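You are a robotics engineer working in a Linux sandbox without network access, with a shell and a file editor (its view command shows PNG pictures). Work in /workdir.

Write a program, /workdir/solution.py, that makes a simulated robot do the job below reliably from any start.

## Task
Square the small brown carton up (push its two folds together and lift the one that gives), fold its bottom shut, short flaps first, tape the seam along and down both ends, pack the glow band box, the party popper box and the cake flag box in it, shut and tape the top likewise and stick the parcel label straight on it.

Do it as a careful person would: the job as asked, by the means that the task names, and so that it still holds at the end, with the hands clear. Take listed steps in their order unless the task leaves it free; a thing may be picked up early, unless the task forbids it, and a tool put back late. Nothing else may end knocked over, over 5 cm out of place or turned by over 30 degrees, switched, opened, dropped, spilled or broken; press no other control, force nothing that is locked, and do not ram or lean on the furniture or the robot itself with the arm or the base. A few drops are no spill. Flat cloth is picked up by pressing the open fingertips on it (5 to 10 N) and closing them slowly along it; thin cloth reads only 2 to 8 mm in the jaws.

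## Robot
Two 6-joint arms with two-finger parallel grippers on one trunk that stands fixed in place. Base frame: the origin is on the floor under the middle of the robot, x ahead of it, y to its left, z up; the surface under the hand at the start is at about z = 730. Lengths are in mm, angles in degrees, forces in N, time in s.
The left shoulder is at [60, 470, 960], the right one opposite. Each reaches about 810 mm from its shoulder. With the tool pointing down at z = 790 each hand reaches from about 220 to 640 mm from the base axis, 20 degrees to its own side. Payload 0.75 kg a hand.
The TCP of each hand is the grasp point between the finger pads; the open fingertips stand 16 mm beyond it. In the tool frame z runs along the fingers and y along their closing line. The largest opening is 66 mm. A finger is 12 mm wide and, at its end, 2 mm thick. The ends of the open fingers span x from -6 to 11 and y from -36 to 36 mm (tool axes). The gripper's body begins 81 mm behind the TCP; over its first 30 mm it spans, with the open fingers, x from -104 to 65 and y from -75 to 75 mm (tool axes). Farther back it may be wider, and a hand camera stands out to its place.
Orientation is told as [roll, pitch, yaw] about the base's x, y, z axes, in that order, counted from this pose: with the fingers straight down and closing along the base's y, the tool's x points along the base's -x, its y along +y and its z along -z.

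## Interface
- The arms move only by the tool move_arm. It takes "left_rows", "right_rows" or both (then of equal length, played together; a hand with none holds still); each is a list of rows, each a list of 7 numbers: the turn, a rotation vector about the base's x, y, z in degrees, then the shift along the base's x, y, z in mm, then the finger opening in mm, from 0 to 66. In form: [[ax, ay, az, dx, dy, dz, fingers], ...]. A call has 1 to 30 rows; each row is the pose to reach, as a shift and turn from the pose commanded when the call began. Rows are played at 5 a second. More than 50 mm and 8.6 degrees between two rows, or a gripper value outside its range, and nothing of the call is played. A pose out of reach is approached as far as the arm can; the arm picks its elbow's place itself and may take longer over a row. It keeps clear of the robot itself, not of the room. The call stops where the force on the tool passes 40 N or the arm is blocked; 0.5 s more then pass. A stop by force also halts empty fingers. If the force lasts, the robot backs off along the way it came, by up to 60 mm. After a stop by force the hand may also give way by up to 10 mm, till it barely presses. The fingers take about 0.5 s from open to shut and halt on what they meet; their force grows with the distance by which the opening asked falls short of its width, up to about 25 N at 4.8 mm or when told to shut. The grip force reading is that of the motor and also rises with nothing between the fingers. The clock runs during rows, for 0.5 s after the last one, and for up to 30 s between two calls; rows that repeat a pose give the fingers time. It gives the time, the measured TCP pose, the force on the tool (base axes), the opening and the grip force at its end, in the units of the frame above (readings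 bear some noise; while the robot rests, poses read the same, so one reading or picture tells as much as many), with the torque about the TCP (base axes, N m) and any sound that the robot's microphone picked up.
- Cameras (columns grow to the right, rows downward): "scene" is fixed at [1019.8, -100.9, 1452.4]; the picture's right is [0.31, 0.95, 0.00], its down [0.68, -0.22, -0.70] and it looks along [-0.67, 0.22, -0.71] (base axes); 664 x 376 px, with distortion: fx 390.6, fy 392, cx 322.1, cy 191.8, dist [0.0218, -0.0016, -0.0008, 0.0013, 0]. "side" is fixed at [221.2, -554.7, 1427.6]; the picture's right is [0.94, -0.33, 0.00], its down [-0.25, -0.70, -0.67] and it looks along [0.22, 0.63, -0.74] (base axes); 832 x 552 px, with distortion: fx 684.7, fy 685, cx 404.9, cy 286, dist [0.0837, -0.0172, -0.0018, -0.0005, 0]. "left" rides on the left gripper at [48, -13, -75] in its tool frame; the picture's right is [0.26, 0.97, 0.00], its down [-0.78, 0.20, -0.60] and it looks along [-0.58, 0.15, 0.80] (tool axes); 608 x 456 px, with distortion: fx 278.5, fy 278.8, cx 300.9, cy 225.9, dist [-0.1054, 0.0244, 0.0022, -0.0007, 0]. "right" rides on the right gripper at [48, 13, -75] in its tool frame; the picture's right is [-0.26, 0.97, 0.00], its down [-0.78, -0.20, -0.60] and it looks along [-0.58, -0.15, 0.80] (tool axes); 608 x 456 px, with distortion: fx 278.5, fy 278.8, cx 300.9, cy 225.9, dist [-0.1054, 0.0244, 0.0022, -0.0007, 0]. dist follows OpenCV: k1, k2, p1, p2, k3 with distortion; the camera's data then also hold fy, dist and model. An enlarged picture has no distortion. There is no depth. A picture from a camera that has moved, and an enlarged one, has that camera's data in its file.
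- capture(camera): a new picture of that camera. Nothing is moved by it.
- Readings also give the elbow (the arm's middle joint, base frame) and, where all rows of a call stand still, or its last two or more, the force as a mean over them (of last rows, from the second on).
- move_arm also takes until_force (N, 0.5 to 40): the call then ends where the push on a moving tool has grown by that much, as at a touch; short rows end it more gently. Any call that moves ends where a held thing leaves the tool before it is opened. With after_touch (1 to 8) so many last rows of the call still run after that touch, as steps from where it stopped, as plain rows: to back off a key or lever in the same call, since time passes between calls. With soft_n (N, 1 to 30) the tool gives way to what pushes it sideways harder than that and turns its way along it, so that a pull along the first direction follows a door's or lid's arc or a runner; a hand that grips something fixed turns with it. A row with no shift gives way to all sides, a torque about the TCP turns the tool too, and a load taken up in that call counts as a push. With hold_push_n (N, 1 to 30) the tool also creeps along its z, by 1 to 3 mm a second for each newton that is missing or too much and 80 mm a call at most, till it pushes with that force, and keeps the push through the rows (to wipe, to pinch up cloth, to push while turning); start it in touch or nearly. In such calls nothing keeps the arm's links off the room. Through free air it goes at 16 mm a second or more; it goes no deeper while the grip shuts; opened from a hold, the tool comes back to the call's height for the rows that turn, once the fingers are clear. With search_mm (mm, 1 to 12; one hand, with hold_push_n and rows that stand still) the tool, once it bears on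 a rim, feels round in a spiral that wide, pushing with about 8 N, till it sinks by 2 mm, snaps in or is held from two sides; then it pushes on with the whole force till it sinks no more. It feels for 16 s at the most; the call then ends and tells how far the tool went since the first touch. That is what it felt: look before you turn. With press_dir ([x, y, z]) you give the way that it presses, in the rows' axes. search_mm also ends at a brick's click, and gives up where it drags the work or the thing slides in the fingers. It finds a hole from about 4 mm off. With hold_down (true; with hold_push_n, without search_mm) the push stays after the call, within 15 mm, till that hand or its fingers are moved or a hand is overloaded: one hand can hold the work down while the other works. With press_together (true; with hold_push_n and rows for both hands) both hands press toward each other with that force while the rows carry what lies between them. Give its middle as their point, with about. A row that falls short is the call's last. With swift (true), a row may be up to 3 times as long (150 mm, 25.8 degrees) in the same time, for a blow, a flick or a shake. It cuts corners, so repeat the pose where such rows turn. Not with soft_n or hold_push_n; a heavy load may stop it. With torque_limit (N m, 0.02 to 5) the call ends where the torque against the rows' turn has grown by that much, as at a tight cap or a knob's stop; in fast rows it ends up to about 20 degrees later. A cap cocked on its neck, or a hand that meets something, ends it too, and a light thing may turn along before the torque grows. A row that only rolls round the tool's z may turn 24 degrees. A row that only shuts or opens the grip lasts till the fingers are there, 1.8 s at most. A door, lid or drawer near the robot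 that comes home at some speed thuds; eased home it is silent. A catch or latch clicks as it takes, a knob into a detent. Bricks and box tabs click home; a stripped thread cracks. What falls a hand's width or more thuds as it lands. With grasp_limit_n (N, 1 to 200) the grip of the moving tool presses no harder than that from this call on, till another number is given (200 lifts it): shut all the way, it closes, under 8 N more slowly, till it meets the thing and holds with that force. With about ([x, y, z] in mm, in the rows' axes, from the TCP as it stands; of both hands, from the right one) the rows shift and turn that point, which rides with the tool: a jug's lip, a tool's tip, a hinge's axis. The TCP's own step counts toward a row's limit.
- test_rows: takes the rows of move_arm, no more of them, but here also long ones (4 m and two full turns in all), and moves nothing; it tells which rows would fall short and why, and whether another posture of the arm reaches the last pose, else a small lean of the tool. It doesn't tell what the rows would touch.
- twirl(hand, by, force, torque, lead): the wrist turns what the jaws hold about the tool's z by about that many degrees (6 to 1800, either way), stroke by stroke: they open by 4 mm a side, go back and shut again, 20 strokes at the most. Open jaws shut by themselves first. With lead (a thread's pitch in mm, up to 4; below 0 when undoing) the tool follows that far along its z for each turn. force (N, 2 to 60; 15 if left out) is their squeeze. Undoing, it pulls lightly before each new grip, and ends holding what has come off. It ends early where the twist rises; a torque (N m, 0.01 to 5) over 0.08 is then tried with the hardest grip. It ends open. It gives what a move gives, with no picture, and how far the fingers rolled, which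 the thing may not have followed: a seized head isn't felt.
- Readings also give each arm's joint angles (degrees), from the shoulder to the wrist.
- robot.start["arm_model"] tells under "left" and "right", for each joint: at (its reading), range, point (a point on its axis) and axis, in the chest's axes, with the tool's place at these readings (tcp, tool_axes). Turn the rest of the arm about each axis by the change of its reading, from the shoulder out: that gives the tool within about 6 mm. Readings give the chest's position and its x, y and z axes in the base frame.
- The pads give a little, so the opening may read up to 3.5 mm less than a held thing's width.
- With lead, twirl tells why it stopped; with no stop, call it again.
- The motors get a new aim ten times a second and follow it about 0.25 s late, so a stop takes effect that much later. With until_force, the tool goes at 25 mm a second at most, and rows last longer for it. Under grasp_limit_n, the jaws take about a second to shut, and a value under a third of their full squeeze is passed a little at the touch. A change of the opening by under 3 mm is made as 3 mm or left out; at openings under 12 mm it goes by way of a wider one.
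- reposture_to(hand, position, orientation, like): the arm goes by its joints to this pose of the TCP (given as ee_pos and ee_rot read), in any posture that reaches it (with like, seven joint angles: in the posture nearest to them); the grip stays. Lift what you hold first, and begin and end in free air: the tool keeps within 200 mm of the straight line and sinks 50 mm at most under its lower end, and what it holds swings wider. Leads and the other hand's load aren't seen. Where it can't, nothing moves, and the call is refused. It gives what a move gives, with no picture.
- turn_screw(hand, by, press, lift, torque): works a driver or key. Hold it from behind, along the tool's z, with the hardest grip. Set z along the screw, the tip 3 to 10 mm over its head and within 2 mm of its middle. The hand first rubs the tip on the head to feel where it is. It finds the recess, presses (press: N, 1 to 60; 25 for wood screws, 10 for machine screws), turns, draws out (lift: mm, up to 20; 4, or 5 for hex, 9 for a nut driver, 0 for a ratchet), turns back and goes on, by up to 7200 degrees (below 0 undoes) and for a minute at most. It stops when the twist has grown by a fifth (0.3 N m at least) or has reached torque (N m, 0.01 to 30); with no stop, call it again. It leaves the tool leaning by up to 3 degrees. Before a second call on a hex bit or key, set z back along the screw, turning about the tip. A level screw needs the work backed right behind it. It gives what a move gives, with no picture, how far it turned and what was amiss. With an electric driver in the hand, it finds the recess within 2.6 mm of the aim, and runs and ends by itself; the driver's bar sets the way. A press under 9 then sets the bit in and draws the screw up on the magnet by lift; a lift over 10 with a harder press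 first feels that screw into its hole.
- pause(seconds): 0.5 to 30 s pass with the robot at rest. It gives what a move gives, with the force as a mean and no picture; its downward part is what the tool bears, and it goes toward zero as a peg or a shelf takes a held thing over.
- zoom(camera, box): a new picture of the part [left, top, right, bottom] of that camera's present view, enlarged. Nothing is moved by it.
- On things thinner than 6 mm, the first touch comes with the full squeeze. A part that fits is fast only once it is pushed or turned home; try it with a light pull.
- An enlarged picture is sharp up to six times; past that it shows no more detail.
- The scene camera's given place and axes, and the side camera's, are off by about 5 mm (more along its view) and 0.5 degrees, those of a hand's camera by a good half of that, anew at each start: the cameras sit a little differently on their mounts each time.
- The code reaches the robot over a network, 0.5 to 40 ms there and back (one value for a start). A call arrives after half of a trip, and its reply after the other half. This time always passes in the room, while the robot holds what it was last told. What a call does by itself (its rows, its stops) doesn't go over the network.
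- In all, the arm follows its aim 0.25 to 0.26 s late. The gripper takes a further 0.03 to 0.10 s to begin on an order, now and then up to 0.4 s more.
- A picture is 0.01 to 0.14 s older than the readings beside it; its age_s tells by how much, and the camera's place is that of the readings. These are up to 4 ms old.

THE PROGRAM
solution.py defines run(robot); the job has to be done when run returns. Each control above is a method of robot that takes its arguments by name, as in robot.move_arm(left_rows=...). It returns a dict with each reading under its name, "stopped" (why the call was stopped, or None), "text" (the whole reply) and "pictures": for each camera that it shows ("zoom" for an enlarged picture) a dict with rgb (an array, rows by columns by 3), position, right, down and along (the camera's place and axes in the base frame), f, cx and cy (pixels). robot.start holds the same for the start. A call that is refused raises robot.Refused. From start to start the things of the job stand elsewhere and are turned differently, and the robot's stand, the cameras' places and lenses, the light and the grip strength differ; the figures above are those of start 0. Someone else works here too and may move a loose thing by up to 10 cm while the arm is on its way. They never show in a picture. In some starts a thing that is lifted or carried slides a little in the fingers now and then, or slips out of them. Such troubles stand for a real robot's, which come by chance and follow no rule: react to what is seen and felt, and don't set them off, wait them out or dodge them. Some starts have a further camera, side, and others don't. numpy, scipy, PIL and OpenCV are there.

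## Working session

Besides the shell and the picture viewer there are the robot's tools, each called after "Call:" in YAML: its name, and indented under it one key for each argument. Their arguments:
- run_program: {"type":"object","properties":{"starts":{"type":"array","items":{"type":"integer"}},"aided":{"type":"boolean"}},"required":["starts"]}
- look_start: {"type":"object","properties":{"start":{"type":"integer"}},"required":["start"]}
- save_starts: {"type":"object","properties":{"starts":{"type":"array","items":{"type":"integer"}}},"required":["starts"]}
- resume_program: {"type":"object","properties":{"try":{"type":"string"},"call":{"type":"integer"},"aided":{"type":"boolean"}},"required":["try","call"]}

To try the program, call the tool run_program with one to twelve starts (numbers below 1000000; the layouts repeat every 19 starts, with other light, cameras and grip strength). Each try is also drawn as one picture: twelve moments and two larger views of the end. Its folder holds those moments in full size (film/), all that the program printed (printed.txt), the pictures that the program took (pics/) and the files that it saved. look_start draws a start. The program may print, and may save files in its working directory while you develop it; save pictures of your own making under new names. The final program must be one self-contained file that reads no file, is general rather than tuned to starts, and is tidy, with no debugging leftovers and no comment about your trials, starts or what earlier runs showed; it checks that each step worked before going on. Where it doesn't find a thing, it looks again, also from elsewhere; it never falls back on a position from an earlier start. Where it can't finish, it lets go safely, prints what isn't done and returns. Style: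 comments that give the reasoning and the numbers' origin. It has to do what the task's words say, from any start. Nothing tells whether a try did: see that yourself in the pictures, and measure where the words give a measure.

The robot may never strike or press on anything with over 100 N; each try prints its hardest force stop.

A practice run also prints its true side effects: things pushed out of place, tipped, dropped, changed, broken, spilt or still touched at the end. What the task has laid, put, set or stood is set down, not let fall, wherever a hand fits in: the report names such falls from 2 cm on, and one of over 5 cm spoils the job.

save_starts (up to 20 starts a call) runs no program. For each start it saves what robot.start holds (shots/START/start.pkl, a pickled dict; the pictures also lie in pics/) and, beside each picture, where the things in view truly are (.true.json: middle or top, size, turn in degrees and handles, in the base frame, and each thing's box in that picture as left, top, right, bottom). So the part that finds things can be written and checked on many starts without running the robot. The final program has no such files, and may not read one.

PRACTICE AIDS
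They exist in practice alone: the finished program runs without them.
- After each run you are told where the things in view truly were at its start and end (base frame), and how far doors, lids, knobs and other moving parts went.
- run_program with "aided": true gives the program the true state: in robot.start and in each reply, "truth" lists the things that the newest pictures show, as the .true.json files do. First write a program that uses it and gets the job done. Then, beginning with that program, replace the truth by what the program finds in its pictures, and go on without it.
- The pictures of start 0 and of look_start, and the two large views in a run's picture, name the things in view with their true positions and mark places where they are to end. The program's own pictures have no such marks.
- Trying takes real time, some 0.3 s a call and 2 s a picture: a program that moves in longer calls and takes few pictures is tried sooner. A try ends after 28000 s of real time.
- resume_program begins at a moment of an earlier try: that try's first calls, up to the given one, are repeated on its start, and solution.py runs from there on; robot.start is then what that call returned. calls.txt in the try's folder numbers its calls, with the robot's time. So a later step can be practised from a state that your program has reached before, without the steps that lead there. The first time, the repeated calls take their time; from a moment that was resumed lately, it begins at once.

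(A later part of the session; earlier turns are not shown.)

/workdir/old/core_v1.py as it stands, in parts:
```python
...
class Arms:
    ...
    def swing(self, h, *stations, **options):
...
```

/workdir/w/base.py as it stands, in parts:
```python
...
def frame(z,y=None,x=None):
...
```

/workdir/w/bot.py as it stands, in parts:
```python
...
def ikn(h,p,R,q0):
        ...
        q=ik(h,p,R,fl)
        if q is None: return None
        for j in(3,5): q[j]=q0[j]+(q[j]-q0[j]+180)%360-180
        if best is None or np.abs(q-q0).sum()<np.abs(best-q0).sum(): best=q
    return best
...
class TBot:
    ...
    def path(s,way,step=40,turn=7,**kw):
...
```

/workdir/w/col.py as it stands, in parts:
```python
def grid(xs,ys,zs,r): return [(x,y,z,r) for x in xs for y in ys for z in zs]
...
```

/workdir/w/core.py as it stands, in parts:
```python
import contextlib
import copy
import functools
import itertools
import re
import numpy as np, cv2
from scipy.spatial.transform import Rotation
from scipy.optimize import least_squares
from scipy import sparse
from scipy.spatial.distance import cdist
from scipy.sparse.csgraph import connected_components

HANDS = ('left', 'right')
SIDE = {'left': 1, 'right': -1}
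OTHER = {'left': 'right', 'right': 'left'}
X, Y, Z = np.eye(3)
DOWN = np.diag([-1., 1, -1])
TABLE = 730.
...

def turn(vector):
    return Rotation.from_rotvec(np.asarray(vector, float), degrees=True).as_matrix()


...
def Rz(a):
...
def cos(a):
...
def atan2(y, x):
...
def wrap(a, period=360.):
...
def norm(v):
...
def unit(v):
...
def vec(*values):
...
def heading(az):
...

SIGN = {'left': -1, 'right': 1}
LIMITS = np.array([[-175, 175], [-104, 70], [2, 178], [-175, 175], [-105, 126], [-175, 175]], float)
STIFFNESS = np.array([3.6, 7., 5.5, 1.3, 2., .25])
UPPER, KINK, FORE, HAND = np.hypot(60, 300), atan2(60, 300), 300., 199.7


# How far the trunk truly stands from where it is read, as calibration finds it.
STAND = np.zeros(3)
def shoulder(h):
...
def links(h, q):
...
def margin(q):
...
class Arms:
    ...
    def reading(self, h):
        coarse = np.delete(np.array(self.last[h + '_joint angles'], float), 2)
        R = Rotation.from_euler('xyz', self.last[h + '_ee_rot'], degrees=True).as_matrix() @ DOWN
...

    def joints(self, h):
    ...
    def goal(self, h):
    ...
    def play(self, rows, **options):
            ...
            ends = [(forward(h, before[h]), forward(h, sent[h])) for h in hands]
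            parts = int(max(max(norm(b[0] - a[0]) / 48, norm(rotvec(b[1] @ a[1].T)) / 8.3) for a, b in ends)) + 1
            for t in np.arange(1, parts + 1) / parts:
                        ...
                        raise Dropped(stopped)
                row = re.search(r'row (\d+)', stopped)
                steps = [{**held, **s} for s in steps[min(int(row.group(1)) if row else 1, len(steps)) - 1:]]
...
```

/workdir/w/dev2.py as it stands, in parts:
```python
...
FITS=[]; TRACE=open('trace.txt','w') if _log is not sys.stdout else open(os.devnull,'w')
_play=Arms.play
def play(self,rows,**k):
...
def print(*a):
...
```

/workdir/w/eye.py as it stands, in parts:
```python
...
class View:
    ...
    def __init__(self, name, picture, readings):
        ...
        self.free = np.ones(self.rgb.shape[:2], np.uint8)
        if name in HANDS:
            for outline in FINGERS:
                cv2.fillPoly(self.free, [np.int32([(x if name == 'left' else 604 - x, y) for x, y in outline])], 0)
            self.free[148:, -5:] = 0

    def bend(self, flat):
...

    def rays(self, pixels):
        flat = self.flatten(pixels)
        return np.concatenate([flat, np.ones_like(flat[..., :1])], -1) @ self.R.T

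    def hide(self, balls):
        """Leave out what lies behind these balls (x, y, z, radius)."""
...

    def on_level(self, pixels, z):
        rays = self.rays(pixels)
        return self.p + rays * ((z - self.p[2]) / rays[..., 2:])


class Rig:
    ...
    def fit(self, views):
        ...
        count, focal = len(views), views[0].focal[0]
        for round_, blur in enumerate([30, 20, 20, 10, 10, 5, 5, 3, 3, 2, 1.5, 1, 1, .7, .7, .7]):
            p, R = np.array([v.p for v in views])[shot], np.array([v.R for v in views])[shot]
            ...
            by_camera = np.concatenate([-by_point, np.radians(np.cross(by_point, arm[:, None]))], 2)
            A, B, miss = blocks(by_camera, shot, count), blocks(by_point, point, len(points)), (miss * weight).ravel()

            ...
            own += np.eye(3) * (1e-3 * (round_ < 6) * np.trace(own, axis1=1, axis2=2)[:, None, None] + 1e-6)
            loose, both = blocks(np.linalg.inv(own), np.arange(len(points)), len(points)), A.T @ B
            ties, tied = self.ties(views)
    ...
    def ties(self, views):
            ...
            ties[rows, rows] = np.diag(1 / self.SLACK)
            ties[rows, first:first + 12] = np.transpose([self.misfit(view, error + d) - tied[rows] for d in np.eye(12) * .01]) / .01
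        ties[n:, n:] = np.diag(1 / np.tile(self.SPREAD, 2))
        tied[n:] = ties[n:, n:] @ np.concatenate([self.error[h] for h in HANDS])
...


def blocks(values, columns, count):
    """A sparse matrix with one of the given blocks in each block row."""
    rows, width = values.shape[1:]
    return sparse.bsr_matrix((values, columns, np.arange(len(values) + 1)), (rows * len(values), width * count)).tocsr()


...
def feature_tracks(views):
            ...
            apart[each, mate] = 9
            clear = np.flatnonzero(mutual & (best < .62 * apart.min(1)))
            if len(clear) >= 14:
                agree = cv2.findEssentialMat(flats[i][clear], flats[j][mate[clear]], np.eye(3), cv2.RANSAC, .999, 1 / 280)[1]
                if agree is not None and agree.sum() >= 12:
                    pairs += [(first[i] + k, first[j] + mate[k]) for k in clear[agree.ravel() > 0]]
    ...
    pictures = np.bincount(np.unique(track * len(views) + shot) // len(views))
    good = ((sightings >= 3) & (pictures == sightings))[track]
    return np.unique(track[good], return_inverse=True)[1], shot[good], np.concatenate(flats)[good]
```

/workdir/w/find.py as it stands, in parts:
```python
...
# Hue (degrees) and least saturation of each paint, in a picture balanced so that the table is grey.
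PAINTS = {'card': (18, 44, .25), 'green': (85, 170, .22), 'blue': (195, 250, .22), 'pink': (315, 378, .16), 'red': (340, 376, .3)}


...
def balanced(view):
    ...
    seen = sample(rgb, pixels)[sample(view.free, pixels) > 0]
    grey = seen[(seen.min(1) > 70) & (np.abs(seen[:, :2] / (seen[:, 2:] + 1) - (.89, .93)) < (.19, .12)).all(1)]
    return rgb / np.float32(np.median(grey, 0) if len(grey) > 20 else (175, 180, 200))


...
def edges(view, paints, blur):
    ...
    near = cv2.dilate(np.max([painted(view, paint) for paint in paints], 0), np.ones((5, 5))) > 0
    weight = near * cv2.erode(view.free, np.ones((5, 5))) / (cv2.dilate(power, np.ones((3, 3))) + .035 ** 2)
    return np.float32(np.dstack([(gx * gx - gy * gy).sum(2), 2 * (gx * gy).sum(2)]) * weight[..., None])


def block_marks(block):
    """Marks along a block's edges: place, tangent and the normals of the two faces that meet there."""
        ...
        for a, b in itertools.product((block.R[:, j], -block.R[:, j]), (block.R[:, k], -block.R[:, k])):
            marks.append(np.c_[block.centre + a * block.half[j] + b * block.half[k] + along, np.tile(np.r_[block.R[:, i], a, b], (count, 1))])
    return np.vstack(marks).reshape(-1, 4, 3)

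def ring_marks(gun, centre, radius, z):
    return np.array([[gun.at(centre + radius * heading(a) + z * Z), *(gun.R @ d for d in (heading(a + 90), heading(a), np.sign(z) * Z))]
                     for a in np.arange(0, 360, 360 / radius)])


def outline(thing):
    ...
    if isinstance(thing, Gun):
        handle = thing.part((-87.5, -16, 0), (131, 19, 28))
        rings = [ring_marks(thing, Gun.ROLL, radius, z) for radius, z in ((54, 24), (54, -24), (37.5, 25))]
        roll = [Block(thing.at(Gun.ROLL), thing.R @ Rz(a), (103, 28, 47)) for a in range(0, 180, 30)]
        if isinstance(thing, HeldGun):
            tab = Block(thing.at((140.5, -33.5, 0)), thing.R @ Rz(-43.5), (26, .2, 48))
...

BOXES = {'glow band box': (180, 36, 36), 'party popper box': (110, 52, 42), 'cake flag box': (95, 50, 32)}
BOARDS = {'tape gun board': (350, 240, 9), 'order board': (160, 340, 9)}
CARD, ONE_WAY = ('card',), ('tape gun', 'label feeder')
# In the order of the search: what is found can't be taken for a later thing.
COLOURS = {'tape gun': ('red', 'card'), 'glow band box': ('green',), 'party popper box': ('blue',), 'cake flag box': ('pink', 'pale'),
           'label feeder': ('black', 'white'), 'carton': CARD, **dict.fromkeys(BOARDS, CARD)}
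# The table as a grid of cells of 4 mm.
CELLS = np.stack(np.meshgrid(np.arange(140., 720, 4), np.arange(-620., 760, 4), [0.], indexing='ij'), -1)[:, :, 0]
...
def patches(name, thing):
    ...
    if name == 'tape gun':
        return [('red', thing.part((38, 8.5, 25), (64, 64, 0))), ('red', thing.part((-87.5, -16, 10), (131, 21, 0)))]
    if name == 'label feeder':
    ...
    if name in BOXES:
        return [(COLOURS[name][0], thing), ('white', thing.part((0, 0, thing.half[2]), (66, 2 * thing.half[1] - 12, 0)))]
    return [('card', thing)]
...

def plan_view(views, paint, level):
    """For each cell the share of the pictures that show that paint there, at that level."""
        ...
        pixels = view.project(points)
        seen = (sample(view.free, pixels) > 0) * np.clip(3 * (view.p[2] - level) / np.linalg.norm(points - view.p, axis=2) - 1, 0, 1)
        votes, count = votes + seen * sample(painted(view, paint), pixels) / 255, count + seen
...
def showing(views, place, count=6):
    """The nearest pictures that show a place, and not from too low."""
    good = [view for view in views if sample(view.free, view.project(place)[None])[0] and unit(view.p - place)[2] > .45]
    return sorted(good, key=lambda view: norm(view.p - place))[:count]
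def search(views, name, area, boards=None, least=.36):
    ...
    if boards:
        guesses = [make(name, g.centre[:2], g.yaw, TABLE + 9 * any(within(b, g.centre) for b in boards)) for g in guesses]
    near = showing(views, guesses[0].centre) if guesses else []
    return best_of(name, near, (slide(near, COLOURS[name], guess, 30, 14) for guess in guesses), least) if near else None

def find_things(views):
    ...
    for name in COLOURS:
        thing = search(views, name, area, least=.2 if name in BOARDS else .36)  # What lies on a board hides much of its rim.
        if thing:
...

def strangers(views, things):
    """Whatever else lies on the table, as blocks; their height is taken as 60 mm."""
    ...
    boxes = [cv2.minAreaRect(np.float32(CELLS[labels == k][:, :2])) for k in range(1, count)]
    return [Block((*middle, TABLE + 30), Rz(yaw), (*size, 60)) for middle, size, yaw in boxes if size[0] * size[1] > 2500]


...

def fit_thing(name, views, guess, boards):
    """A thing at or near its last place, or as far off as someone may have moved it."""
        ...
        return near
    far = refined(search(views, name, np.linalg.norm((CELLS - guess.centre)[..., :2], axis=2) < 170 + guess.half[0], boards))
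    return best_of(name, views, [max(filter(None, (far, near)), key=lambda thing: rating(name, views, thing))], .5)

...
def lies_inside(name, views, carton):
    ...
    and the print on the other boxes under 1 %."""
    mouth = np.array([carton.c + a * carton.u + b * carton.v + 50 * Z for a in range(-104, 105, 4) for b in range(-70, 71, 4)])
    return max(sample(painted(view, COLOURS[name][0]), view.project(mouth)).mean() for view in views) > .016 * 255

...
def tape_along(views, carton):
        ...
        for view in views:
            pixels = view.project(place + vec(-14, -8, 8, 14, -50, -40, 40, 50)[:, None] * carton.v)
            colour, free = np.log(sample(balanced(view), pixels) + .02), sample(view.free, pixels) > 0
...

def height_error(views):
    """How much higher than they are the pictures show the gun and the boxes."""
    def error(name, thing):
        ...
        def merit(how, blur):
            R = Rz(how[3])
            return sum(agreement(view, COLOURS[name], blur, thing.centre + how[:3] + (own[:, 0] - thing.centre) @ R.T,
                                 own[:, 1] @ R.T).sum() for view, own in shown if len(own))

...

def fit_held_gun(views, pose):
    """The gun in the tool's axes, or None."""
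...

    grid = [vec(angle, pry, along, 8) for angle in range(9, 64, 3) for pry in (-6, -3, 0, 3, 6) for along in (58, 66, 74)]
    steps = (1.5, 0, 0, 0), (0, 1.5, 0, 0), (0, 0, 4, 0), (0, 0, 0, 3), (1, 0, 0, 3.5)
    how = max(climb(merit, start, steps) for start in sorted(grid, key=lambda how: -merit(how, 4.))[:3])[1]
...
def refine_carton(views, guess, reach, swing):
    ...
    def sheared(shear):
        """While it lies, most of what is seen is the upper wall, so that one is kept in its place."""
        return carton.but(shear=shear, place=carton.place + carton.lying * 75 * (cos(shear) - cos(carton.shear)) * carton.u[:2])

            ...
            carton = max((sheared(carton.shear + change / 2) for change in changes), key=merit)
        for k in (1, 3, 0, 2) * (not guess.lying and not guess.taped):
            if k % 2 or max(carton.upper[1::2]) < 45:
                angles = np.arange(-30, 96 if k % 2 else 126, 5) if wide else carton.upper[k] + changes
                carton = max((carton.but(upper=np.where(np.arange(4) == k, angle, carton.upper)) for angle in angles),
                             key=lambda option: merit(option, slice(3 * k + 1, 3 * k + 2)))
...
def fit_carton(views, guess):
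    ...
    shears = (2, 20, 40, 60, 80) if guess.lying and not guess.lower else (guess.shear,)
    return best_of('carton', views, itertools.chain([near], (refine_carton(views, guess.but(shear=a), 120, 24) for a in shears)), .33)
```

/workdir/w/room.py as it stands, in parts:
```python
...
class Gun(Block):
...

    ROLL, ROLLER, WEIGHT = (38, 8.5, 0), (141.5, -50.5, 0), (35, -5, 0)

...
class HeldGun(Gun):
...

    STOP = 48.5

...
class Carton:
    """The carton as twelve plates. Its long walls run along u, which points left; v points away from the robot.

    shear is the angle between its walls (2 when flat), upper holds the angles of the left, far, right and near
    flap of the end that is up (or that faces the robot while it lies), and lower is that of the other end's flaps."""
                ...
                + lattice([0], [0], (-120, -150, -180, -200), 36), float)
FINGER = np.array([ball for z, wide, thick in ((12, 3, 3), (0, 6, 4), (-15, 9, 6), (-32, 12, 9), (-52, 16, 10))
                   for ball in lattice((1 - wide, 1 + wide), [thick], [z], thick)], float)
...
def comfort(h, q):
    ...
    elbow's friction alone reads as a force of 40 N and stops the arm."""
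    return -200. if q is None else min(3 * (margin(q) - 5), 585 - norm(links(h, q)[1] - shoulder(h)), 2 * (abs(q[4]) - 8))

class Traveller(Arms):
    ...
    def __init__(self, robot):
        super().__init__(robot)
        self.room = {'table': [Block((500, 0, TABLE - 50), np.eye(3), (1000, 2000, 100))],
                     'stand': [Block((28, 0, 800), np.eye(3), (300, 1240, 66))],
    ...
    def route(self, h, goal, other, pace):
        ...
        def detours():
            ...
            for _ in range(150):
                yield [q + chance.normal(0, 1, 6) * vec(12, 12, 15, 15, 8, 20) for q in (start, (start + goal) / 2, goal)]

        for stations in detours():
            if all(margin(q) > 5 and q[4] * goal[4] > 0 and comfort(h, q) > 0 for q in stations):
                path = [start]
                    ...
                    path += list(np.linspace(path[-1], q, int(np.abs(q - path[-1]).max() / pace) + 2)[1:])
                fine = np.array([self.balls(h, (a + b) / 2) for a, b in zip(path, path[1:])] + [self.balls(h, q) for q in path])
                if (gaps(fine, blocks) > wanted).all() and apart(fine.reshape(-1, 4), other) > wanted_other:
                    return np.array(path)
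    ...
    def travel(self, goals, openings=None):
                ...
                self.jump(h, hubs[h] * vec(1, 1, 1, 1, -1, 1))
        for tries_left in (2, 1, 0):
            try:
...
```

View /workdir/w/m1.png

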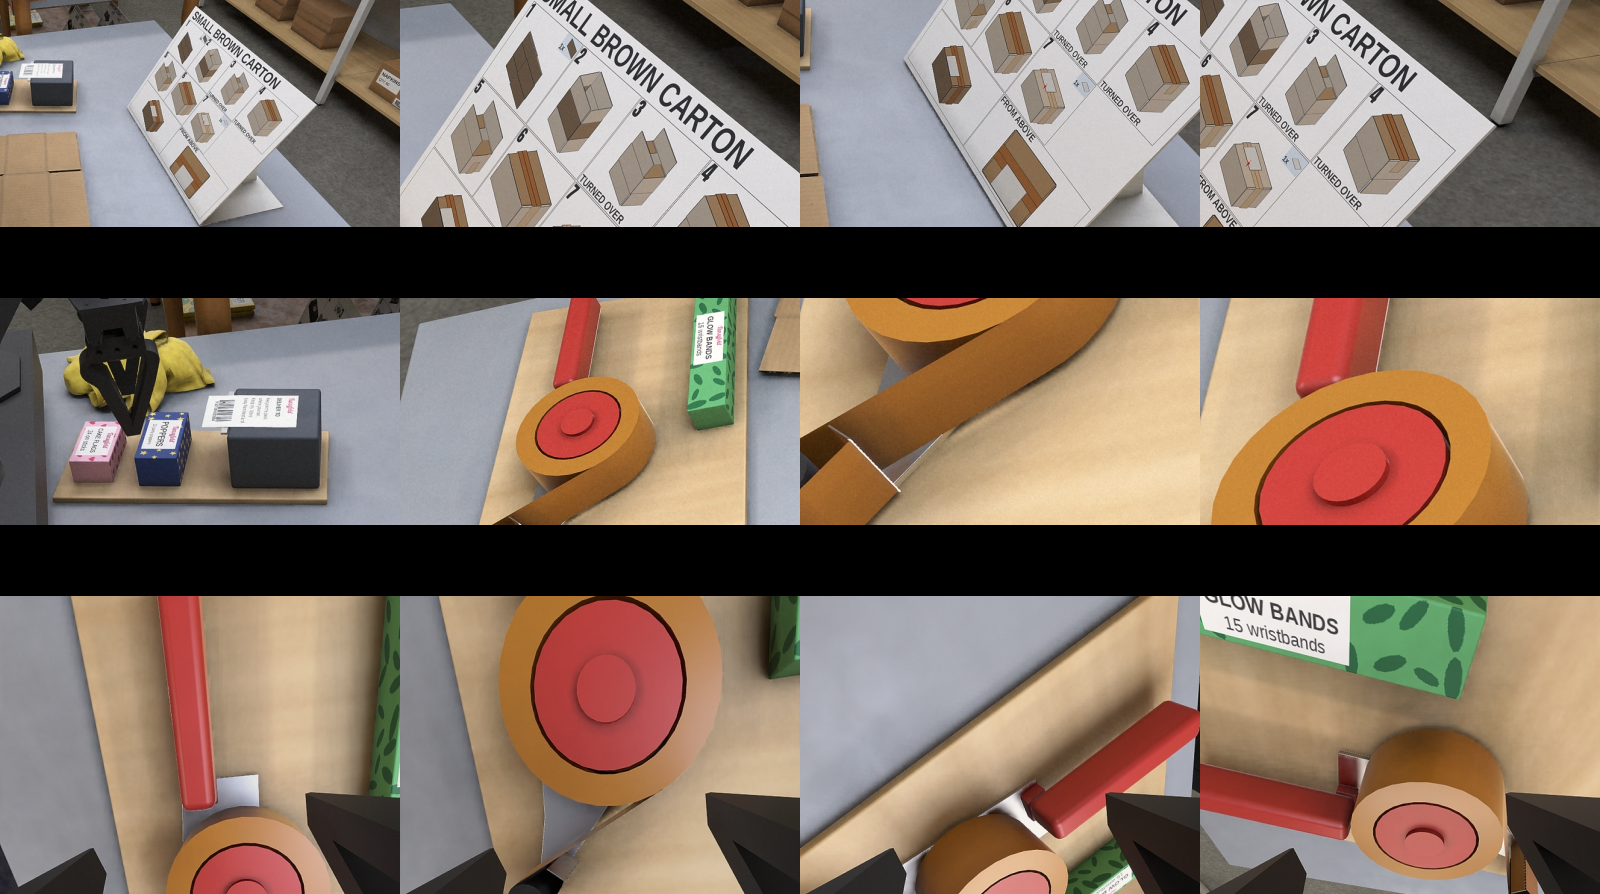

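```bash
cd /workdir; grep -l "left the tool" runs/0[7-9]*/log.txt | tr '\n' ' '; echo; grep -h -A1 "left the tool" runs/0[89]*/log.txt | cut -c1-170 | head -20; for f in core room eye find job; do echo $f $(awk 'length>120' w/$f.py | wc -l) $(awk 'length>130' w/$f.py | wc -l); done; python3 -m pyflakes solution.py 2>&1 | head; python3 - <<'EOF'
import ast,re
s=open('/workdir/solution.py').read(); t=ast.parse(s)
names=[n.name for n in ast.walk(t) if isinstance(n,(ast.FunctionDef,ast.ClassDef))]
print([n for n in names if len(re.findall(r'\b'+n+r'\b',s))<2])
EOF
```

```text
runs/089_start22/log.txt runs/091_start20/log.txt runs/091_start27/log.txt 
#364 STOPPED stopped in row 8 (left hand): the held thing left the tool; the commanded pose is now the 
#370 party popper box v99 [384.7,318.6,760] yaw 81.1 r0.77 | true [388,316,760] yaw -99.0 
--
#555 STOPPED stopped in row 17 (right hand): the held thing left the tool; the commanded pose is now th
#560 tape gun v144 [424,-403.8,768] yaw -8.1 r0.73 | true None 
--
#235 STOPPED stopped in row 10 (right hand): the held thing left the tool; the commanded pose is now th
#239 jump right
--
#368 STOPPED stopped in row 5 (right hand): the held thing left the tool; the commanded pose is now the
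#372 jump right
core 1 0
room 3 0
eye 3 1
find 16 5
job 29 11
python3.13: No module named pyflakes
['on_level']
```

```bash
cd /workdir; for r in 089_start22 091_start20 091_start27; do echo == $r; grep -B2 -A7 "left the tool" runs/$r/log.txt | cut -c1-150; done | head -60
```

```text
== 089_start22
== 11 packing the party popper box at call 353, 1936s
#356 party popper box v97 [389.7,354.8,760] yaw 81.7 r0.81 | true [394,352,760] yaw -99.0 
#364 STOPPED stopped in row 8 (left hand): the held thing left the tool; the commanded pose is now the 
#370 party popper box v99 [384.7,318.6,760] yaw 81.1 r0.77 | true [388,316,760] yaw -99.0 
#388 carton v104 [367.6,-3.5] az 81.1 sh 90 [0,-8,0,-8] r0.39 | true [369.1,-7.2] az 80.0 sh 92 [-1,-9,0,-8] 3s
   inside True
== 12 packing the cake flag box at call 388, 2013s
#391 cake flag box v105 [305.7,367.6,755] yaw 82.1 r0.75 | true [310,365,755] yaw -99.0 
#409 carton v110 [366,-4.5] az 80.8 sh 90 [-2,-8,0,-10] r0.40 | true [367.1,-6.2] az 80.0 sh 92 [-1,-9,0,-8] 2s
   inside True
--
== 17 taping the rest of the top at call 543, 2977s
#550 tape gun v142 [396,-389.2,768] yaw -6.5 r0.80 | true None 
#555 STOPPED stopped in row 17 (right hand): the held thing left the tool; the commanded pose is now th
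#560 tape gun v144 [424,-403.8,768] yaw -8.1 r0.73 | true None 
#577 held_gun v147 [50.1,-17.3,39.4] hang 48.2 pry 0.8 r0.66 | true [50.2,-17.5,36.5] hang 47.9 pry 0.1 3s
#601 tape gun v148 [400,-387.1,768] yaw -4.6 r0.76 | true None 
#607 carton v150 [351.9,3.9] az 83.3 sh 90 [90,90,90,90] r0.46 | true [351.6,0.4] az 82.0 sh 92 [90,90,90,90] 
   tape ###############
== 18 taking the label at call 607, 3233s
#610 label feeder v151 [528.7,334.8,776.5] yaw -8.7 r0.75 | true [533,331,776.5] yaw -9.0 
== 091_start20
== 7 taping the rest of the bottom at call 221, 557s 325 MB
#228 tape gun v68 [474,-409.1,768] yaw -8.9 r0.76 | true [482,-407,768] yaw -10.0 
#235 STOPPED stopped in row 10 (right hand): the held thing left the tool; the commanded pose is now th
#239 jump right
#241 tape gun v70 [468.7,-425.3,768] yaw -8.8 r0.74 | true [477,-423,768] yaw -9.0 
#256 held_gun v73 [47.7,-16.9,42.8] hang 46.2 pry 0.4 r0.61 | true [57.9,-17.5,39.3] hang 48.4 pry 0.2 3s
#286 tape gun v74 [468.4,-404.5,768] yaw -6.7 r0.78 | true None 
#290 jump left
#293 carton v76 [351.9,3.4] az 86.7 sh 88 [90,90,90,90] r0.47 | true [357.6,6.4] az 87.0 sh 87 [90,90,90,90] 
   tape ###############
== 091_start27
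== 10 packing the glow band box at call 357, 813s 330 MB
#360 glow band box v101 [516.3,-334.7,757] yaw 75.8 r0.76 | true [518,-329,757] yaw -104.0 
#368 STOPPED stopped in row 5 (right hand): the held thing left the tool; the commanded pose is now the
#372 jump right
#374 glow band box v103 [515.2,-334.4,757] yaw 75.6 r0.77 | true [517,-328,757] yaw -104.0 
#392 jump left
#395 carton v108 [362.2,-2.5] az 81.5 sh 90 [0,-10,0,-10] r0.43 | true [360.3,1.3] az 82.0 sh 92 [-0,-8,-0,-8] 
   inside True
== 11 packing the party popper box at call 395, 863s 330 MB
#398 party popper box v109 [365.8,331.4,760] yaw 89.3 r0.81 | true [360,335,760] yaw -90.0 
```

```bash
cd /workdir; mkdir -p w/bak/099; cp w/core.py w/room.py w/eye.py w/find.py w/job.py w/bak/099/; cat > w/cm.py <<'EOF'
import ast, textwrap
W=120
class Src:
    def __init__(s,f): s.f='/workdir/w/'+f; s.t=open(s.f).read()
    def save(s): ast.parse(s.t); open(s.f,'w').write(s.t)
    def sub(s,a,b): assert s.t.count(a)==1,(a,s.t.count(a)); s.t=s.t.replace(a,b)
    def doc(s,path,text):
        node=ast.parse(s.t)
        for name in path.split('.'):
            c=[n for n in (node.body if isinstance(node,ast.Module) else ast.walk(node)) if n is not node and getattr(n,'name',None)==name]; assert len(c)==1,(path,len(c)); node=c[0]
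        L=s.t.split('\n'); pad=' '*(node.col_offset+4); first=node.body[0]
        paras=[' '.join(p.split()) for p in text.split('\n\n')]; paras[0]='"""'+paras[0]; paras[-1]+='"""'
        new='\n\n'.join(textwrap.fill(p,W,initial_indent=pad,subsequent_indent=pad,break_on_hyphens=False) for p in paras).split('\n')
        if ast.get_docstring(node) is not None: L[first.lineno-1:first.end_lineno]=new
        else:
            k=node.lineno-1
            while not L[k].rstrip().endswith(':'): k+=1
            L[k+1:k+1]=new+['']*isinstance(node,ast.ClassDef)
        s.t='\n'.join(L)
    def note(s,anchor,text,nth=None):
        L=s.t.split('\n'); c=[k for k,l in enumerate(L) if anchor in l]; assert len(c)==1 or nth is not None,(anchor,len(c)); k=c[nth or 0]
        pad=' '*(len(L[k])-len(L[k].lstrip()))+'# '
        L[k:k]=textwrap.wrap(' '.join(text.split()),W,initial_indent=pad,subsequent_indent=pad,break_on_hyphens=False); s.t='\n'.join(L)
EOF
cat > w/cm1.py <<'EOF'
import sys; sys.path.insert(0,'/workdir/w')
from cm import Src
s=Src('core.py')
s.sub('''import contextlib
import copy
import functools
import itertools
import re
import numpy as np, cv2
from scipy.spatial.transform import Rotation
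from scipy.optimize import least_squares
from scipy import sparse
from scipy.spatial.distance import cdist
from scipy.sparse.csgraph import connected_components
''','''"""Make up a carton, pack three boxes in it, tape it shut and label it.

The readings lie degrees off and the joints are soft, so the arms first calibrate themselves on pictures of the room.
From then on things are found by fitting their edges in the hand cameras' pictures, and forces are made by commanding
the joints beyond a contact. Each step ends with a look at its result and is tried again if that is not as it should be.

The file goes from the bottom up: geometry, the arms, shapes and ways between them, the cameras, finding things, looking
and, at its end, the job (Packer.steps). Units are mm, degrees and N in the base frame. The robot's figures come from
its description and its arm model; the sizes of things are their measured ones. No place of a thing is known beforehand.
"""
import contextlib
import copy
import functools
import itertools
import re

import cv2
import numpy as np
from scipy import sparse
from scipy.sparse.csgraph import connected_components
from scipy.spatial.distance import cdist
from scipy.spatial.transform import Rotation
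''')
s.note("SIDE = {",'The sign of y on a hand\'s own side.')
s.note("DOWN = np.diag",'The tool\'s axes with the fingers straight down, and the height of the table, both as the task gives them.')
s.sub("def turn(vector):","# ---------------------------------------------------------------- geometry\n\ndef turn(vector):")
s.doc('turn','The rotation matrix of a rotation vector.')
s.doc('wrap','An angle brought to within half a period of zero.')
s.doc('heading','The level direction at that angle from the base\'s x.')
s.doc('lean','Tool axes with the fingers tilted from straight down toward az. Unless rolled, they close across that way.')
s.doc('tip','The TCP pose that brings the point `at` of the tool to a place; the fingertips stand 16 beyond the TCP.')
s.doc('tool','Tool axes from the way the fingers point and, roughly, their closing line.')
s.sub("SIGN = {'left': -1, 'right': 1}\n","# ---------------------------------------------------------------- the arms\n\nSIGN = {'left': -1, 'right': 1}\n")
s.note("SIGN = {",'''The joints are waist, shoulder, elbow, forearm roll, wrist bend and tool roll. Waist and rolls count the other way in the left arm.''')
s.note("LIMITS = np",'Ranges and lengths are those of the arm model; the elbow stands 60 off the upper arm\'s line.')
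s.sub("STIFFNESS = np.array([3.6, 7., 5.5, 1.3, 2., .25])\nUPPER, KINK, FORE, HAND = np.hypot(60, 300), atan2(60, 300), 300., 199.7\n\n\n","UPPER, KINK, FORE, HAND = np.hypot(60, 300), atan2(60, 300), 300., 199.7\nSTIFFNESS = np.array([3.6, 7., 5.5, 1.3, 2., .25])\n")
s.note("STIFFNESS = np",'N m for each degree that a joint is kept from its command: the force reading over the deflection.')
s.doc('links','Elbow, wrist, TCP and tool axes at these joint angles.')
s.doc('inverse','Joint angles for a tool pose, or None. The wrist bends forward, or the way that is nearest to `near`.')
s.doc('wrench','Force and torque (N m) about the TCP, of a force that acts so far from it.')
s.doc('give','How far each joint must be commanded beyond a contact for the tool to exert a wrench there.')
s.doc('margin','The degrees left in the joint that is nearest to its limit.')
s.doc('Arms','''Moves in true coordinates, on arms that sag, stick and read wrong.

For each hand: a true joint angle is its reading plus `offset`, `aim` is the true posture wanted, and `sent` is the command that brings the arm there. `sense` tells on which side of its friction each joint lies (-1 to 1), `push` is the wrench that the tool is to exert, and `load` is the shape of what it carries.

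A way is a list of stops. A stop gives for one hand or both (TCP, tool axes, opening, push); what is None or left out stays as it was.''')
s.doc('Arms.call','Call a control and keep its readings and sounds. Returns why it fell short, if it did.')
s.doc('Arms.reading','The joint readings. They are rounded to 0.1 degree, a millimetre at the hand, so the pose reading refines them.')
s.note("coarse = np.delete",'The third of the seven angles belongs to a joint that these arms don\'t have.')
s.doc('Arms.error','How far the TCP is from its goal: a millimetre or two in free air, more where something holds it back.')
s.doc('Arms.adopt','Take the posture as it is for the aim, as the robot does after a stop.')
s.doc('Arms.lag','''By how many degrees the joints come to rest off their command. Gravity pulls shoulder, elbow and wrist down, the shoulder the more the farther out the wrist is, and friction leaves each joint short by a band. The figures are the joints' measured rest errors; gauge adapts them to this robot.''')
s.doc('Arms.gauge','Swing all joints 1.5 degrees either way, which is more than the band, to measure friction and sag.')
s.doc('Arms.jump','''Go to a posture by the joints. Rows are relative, so this is the only move that can bend the wrist over or make the command exactly known again after a stop.''')
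s.doc('Arms.plan','Joint rows along the straight lines between stops, at most `step` mm, `twist` degrees and 4 N apart.')
s.doc('Arms.play','Play rows of true postures, with what push, offset, sag and friction add to their commands.')
s.note("parts = int(max",'A row may be 50 mm and 8.6 degrees long, and a call 30 rows.')
s.note("row = re.search",'The robot also reports a loss when fingers only leave a thing that they pressed on. Then go on.')
s.doc('Arms.settle','''Trim away what error is left in free air; one of 8 mm or more means a contact. A joint that has to come back is first taken 0.4 degrees past its aim, so that it arrives from the same side of its friction.''')
s.save()

s=Src('room.py')
s.doc('Feeder','The label feeder. Its x runs from the label\'s free edge into it; that edge stands out 34 from its body.')
s.note("ROLL, ROLLER, WEIGHT =",'The middles of the tape roll and of the pressing roller (radius 12), and the centre of gravity.')
s.doc('Gun.blocks','Head and handle.')
s.doc('Gun.balls','Handle, roller, roll, and the parts that guide and cut the tape.')
s.note("STOP = 48.5",'The angle by which it has swung then.')
s.doc('Carton','''The carton as twelve plates. Its long walls run along u, which points left; v points away from the robot.

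shear is the angle between its walls (2 when flat). upper holds the angles of the left, far, right and near flap of the end that is up (or that faces the robot while it lies), and lower is that of the other end's flaps; 90 is shut. c is its middle: 52 over the table when it stands shut, 126 when it stands on open flaps.''')
s.doc('Carton.blocks','''Each wall and its two flaps. Inside it measures 220 x 150 x 101, the card is 3.5 thick and the flaps are 76 long. The short flaps hinge 46.2 from the middle and the long ones, which lie over them, 50.3.''')
s.doc('lattice','Balls (x, y, z, radius) on a grid.')
s.note("FINGER = np",'A finger, which widens and thickens from its tip to its root; y counts from its pad.')
s.doc('apart','The distance between two sets of balls.')
s.note("self.room = {'table'",'''Besides table and stand, the arms keep out of the middle of the bench's far side, where the instruction card has its place and the job needs no room.''')
s.doc('Traveller.route.detours','The straight way, ways over the top, and at last ways at random.')
s.doc('Traveller.travel','Bring one arm or both to joint postures. A wrist that has to bend over does so at the hub, clear of all things.')
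s.note("for tries_left in (2, 1, 0):",'Friction alone can read as a force and stop a free move; it is then planned anew from there.')
s.doc('Traveller.journey','''Rows for both arms' routes: played together if they keep 20 mm apart, else one arm waits. A loaded arm goes 5 degrees a row instead of 7, so that its load doesn't swing.''')
s.sub("""            if all(margin(q) > 5 and q[4] * goal[4] > 0 and comfort(h, q) > 0 for q in stations):""","""            if all(margin(q) > 5 and q[4] * goal[4] > 0 and comfort(h, q) > 0 for q in stations):""")
s.sub("""                yield [q + chance.normal(0, 1, 6) * vec(12, 12, 15, 15, 8, 20) for q in (start, (start + goal) / 2, goal)]""","""                yield [q + chance.normal(0, 1, 6) * vec(12, 12, 15, 15, 8, 20)
                       for q in (start, (start + goal) / 2, goal)]""")
s.sub("""                fine = np.array([self.balls(h, (a + b) / 2) for a, b in zip(path, path[1:])] + [self.balls(h, q) for q in path])""","""                fine = np.array([self.balls(h, (a + b) / 2) for a, b in zip(path, path[1:])]
                                + [self.balls(h, q) for q in path])""")
s.sub("""    return -200. if q is None else min(3 * (margin(q) - 5), 585 - norm(links(h, q)[1] - shoulder(h)), 2 * (abs(q[4]) - 8))""","""    if q is None:
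        return -200.
    return min(3 * (margin(q) - 5), 585 - norm(links(h, q)[1] - shoulder(h)), 2 * (abs(q[4]) - 8))""")
s.doc('comfort','''The room left in the joints, in mm or thereabouts: 5 degrees off the limits and 8 off a straight wrist. With the wrist over 585 from the shoulder, the elbow's friction alone reads as 40 N and stops the arm.''')
s.save()

s=Src('eye.py')
s.sub('''
    def on_level(self, pixels, z):
        rays = self.rays(pixels)
        return self.p + rays * ((z - self.p[2]) / rays[..., 2:])
''','')
s.sub('''    def rays(self, pixels):
        flat = self.flatten(pixels)
        return np.concatenate([flat, np.ones_like(flat[..., :1])], -1) @ self.R.T

''','')
s.doc('View','A hand camera\'s picture with its place p, axes R (right, down, along) and lens. free is what no arm hides.')
s.sub('''        if name in HANDS:
            for outline in FINGERS:
                cv2.fillPoly(self.free, [np.int32([(x if name == 'left' else 604 - x, y) for x, y in outline])], 0)
            self.free[148:, -5:] = 0
''','''        for finger in FINGERS:
            cv2.fillPoly(self.free, [np.int32([(x if name == 'left' else 604 - x, y) for x, y in finger])], 0)
        self.free[148:, -5:] = 0
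''')
s.sub("def blocks(values, columns, count):","def block_rows(values, columns, count):")
s.sub("""            A, B, miss = blocks(by_camera, shot, count), blocks(by_point, point, len(points)), (miss * weight).ravel()""","""            A, B = block_rows(by_camera, shot, count), block_rows(by_point, point, len(points))
            miss = (miss * weight).ravel()""")
s.sub("loose, both = blocks(np","loose, both = block_rows(np")
s.doc('Rig.place','Give a picture its camera\'s true place.')
s.doc('Rig.fit','''Bundle adjustment on features of the room, which both hands see from many postures. Returns for each hand the number of sightings that agree within a pixel.''')
s.note("for round_, blur in",'Errors of some degrees are 30 pixels at first. What counts as an outlier narrows as the fit improves.')
s.sub("""            ties[rows, first:first + 12] = np.transpose([self.misfit(view, error + d) - tied[rows] for d in np.eye(12) * .01]) / .01""","""            ties[rows, first:first + 12] = np.transpose([self.misfit(view, error + d) - tied[rows]
                                                         for d in np.eye(12) * .01]) / .01""")
s.sub("""    return sparse.bsr_matrix((values, columns, np.arange(len(values) + 1)), (rows * len(values), width * count)).tocsr()""","""    return sparse.bsr_matrix((values, columns, np.arange(len(values) + 1)), (rows * len(values), width * count)).tocsr()""")
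s.sub("""                agree = cv2.findEssentialMat(flats[i][clear], flats[j][mate[clear]], np.eye(3), cv2.RANSAC, .999, 1 / 280)[1]""","""                agree = cv2.findEssentialMat(flats[i][clear], flats[j][mate[clear]], np.eye(3),
                                             cv2.RANSAC, .999, 1 / 280)[1]""")
s.note("clear = np.flatnonzero",'Keep mutual matches that pass Lowe\'s ratio test and fit one camera motion within a pixel (1 / 280).')
s.note("good = ((sightings",'A track that turns up twice in one picture has been mismatched.')
s.save()

s=Src('find.py')
s.sub("""PAINTS = {'card': (18, 44, .25), 'green': (85, 170, .22), 'blue': (195, 250, .22), 'pink': (315, 378, .16), 'red': (340, 376, .3)}""","""PAINTS = {'card': (18, 44, .25), 'green': (85, 170, .22), 'blue': (195, 250, .22), 'pink': (315, 378, .16),
          'red': (340, 376, .3)}""")
s.note("grey = seen[",'The table is a bluish grey (red 0.89 and green 0.93 of its blue); the span allows for the colour cast.')
s.note("weight = near *",'Each edge counts alike whatever its contrast, down to a step of 3.5 % a pixel, where grain takes over.')
s.sub("""            marks.append(np.c_[block.centre + a * block.half[j] + b * block.half[k] + along, np.tile(np.r_[block.R[:, i], a, b], (count, 1))])""","""            places = block.centre + a * block.half[j] + b * block.half[k] + along
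            marks.append(np.c_[places, np.tile(np.r_[block.R[:, i], a, b], (count, 1))])""")
s.doc('block_marks','Marks every 8 mm along a block\'s edges: place, tangent and the normals of the two faces that meet there.')
s.sub("""    return np.array([[gun.at(centre + radius * heading(a) + z * Z), *(gun.R @ d for d in (heading(a + 90), heading(a), np.sign(z) * Z))]
""","""    return np.array([[gun.at(centre + radius * heading(a) + z * Z),
                      *(gun.R @ d for d in (heading(a + 90), heading(a), np.sign(z) * Z))]
""")
s.doc('ring_marks','Marks along a circle of the gun.')
s.note("handle = thing.part((-87.5",'The red handle, and the rims of the tape roll (radius 54, 48 wide) and of its red hub.')
s.note("if isinstance(thing, HeldGun):",'In the hand it is the nose that matters and shows: the roller and the tape\'s free end.')
s.sub("""COLOURS = {'tape gun': ('red', 'card'), 'glow band box': ('green',), 'party popper box': ('blue',), 'cake flag box': ('pink', 'pale'),
           'label feeder': ('black', 'white'), 'carton': CARD, **dict.fromkeys(BOARDS, CARD)}""","""COLOURS = {'tape gun': ('red', 'card'), 'glow band box': ('green',), 'party popper box': ('blue',),
           'cake flag box': ('pink', 'pale'), 'label feeder': ('black', 'white'), 'carton': CARD,
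           **dict.fromkeys(BOARDS, CARD)}""")
s.note("BOXES = {",'The sizes of the boxes, and of the two loose boards on which they, the gun and the feeder lie.')
s.sub("CARD, ONE_WAY = ('card',), ('tape gun', 'label feeder')","CARD = ('card',)\n# The things that look different when turned half round.\nONE_WAY = ('tape gun', 'label feeder')")
s.sub("# The table as a grid of cells of 4 mm.","# The table as a grid of cells of 4 mm; the robot's stand covers it up to x = 170.")
s.sub("""        return [('red', thing.part((38, 8.5, 25), (64, 64, 0))), ('red', thing.part((-87.5, -16, 10), (131, 21, 0)))]""","""        return [('red', thing.part((38, 8.5, 25), (64, 64, 0))), ('red', thing.part((-87.5, -16, 10), (131, 21, 0)))]""")
s.sub("""        return [(COLOURS[name][0], thing), ('white', thing.part((0, 0, thing.half[2]), (66, 2 * thing.half[1] - 12, 0)))]""","""        sticker = thing.part((0, 0, thing.half[2]), (66, 2 * thing.half[1] - 12, 0))
        return [(COLOURS[name][0], thing), ('white', sticker)]""")
s.sub("""        seen = (sample(view.free, pixels) > 0) * np.clip(3 * (view.p[2] - level) / np.linalg.norm(points - view.p, axis=2) - 1, 0, 1)""","""        steep = np.clip(3 * (view.p[2] - level) / np.linalg.norm(points - view.p, axis=2) - 1, 0, 1)
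        seen = (sample(view.free, pixels) > 0) * steep""")
s.doc('plan_view','For each cell the share of the pictures that show that paint there, at that level. Flat views count less.')
s.sub("""    good = [view for view in views if sample(view.free, view.project(place)[None])[0] and unit(view.p - place)[2] > .45]""","""    good = [view for view in views if sample(view.free, view.project(place)[None])[0] and unit(view.p - place)[2] > .45]""")
s.doc('search','A thing, wherever it lies within an area of cells, or None. It lies on a board unless the boards say not.')
s.sub("""        guesses = [make(name, g.centre[:2], g.yaw, TABLE + 9 * any(within(b, g.centre) for b in boards)) for g in guesses]""","""        guesses = [make(name, g.centre[:2], g.yaw, TABLE + 9 * any(within(b, g.centre) for b in boards))
                   for g in guesses]""")
s.sub("""    return best_of(name, near, (slide(near, COLOURS[name], guess, 30, 14) for guess in guesses), least) if near else None""","""    return best_of(name, near, (slide(near, COLOURS[name], g, 30, 14) for g in guesses), least) if near else None""")
s.sub("""        thing = search(views, name, area, least=.2 if name in BOARDS else .36)  # What lies on a board hides much of its rim.""","""        # What lies on a board hides much of its rim, so a board needs a lower rating.
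        thing = search(views, name, area, least=.2 if name in BOARDS else .36)""")
s.sub("""    return [Block((*middle, TABLE + 30), Rz(yaw), (*size, 60)) for middle, size, yaw in boxes if size[0] * size[1] > 2500]""","""    return [Block((*middle, TABLE + 30), Rz(yaw), (*size, 60))
            for middle, size, yaw in boxes if size[0] * size[1] > 2500]""")
s.doc('strangers','Whatever else lies on the table and is over 50 x 50 in size, as blocks; their height is taken as 60.')
s.doc('fit_thing','A thing at or near its last place, or as far off as someone may have moved it (100, with room to spare).')
s.sub("""    far = refined(search(views, name, np.linalg.norm((CELLS - guess.centre)[..., :2], axis=2) < 170 + guess.half[0], boards))
""","""    around = np.linalg.norm((CELLS - guess.centre)[..., :2], axis=2) < 170 + guess.half[0]
    far = refined(search(views, name, around, boards))
""")
s.doc('stays','Whether a last look from close by still finds the thing in its place. The hands hide much of the carton then.')
s.sub("""    mouth = np.array([carton.c + a * carton.u + b * carton.v + 50 * Z for a in range(-104, 105, 4) for b in range(-70, 71, 4)])""","""    mouth = np.array([carton.c + a * carton.u + b * carton.v + 50 * Z
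                      for a in range(-104, 105, 4) for b in range(-70, 71, 4)])""")
s.note("pixels = view.project(place + vec(-14",'Four spots on the tape, which is 48 wide, and four beside it.')
s.doc('height_error','''How much higher than they are the pictures show the gun and the boxes. Features of the room can't tell how high both arms stand together; things of known height on the table can.''')
s.sub("""            return sum(agreement(view, COLOURS[name], blur, thing.centre + how[:3] + (own[:, 0] - thing.centre) @ R.T,
""","""            return sum(agreement(view, COLOURS[name], blur, thing.centre + how[:3] + (own[:, 0] - thing.centre) @ R.T,
""")
s.doc('fit_held_gun','The gun in the tool\'s axes, or None. Any swing is as likely as another; pry and slip are rather small.')
s.sub("""    grid = [vec(angle, pry, along, 8) for angle in range(9, 64, 3) for pry in (-6, -3, 0, 3, 6) for along in (58, 66, 74)]""","""    grid = [vec(angle, pry, along, 8)
            for angle in range(9, 64, 3) for pry in (-6, -3, 0, 3, 6) for along in (58, 66, 74)]""")
s.sub("""        return carton.but(shear=shear, place=carton.place + carton.lying * 75 * (cos(shear) - cos(carton.shear)) * carton.u[:2])""","""        shift = carton.lying * 75 * (cos(shear) - cos(carton.shear))
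        return carton.but(shear=shear, place=carton.place + shift * carton.u[:2])""")
s.doc('refine_carton.merit','Marks that agree by less than 0.25 count against it, and so does a flap far from its guess.')
s.note("for k in (1, 3, 0, 2) *",'The long flaps first; the short ones show only while those are open.')
s.sub("""                carton = max((carton.but(upper=np.where(np.arange(4) == k, angle, carton.upper)) for angle in angles),""","""                carton = max((carton.but(upper=np.where(np.arange(4) == k, angle, carton.upper)) for angle in angles),""")
s.sub("""    return best_of('carton', views, itertools.chain([near], (refine_carton(views, guess.but(shear=a), 120, 24) for a in shears)), .33)""","""    far = (refine_carton(views, guess.but(shear=a), 120, 24) for a in shears)
    return best_of('carton', views, itertools.chain([near], far), .33)""")
s.save()
EOF
python3 w/cm1.py && awk 'length>120{print FILENAME": "FNR": "length}' w/core.py w/room.py w/eye.py w/find.py; grep -n "least_squares\|\.rays(" w/core.py w/room.py w/eye.py w/find.py w/job.py; awk 'length>120{print FNR": "$0}' w/job.py | cut -c1-60 | wc -l
```

```text
w/core.py: 346: 123
w/eye.py: 57: 124
29
```

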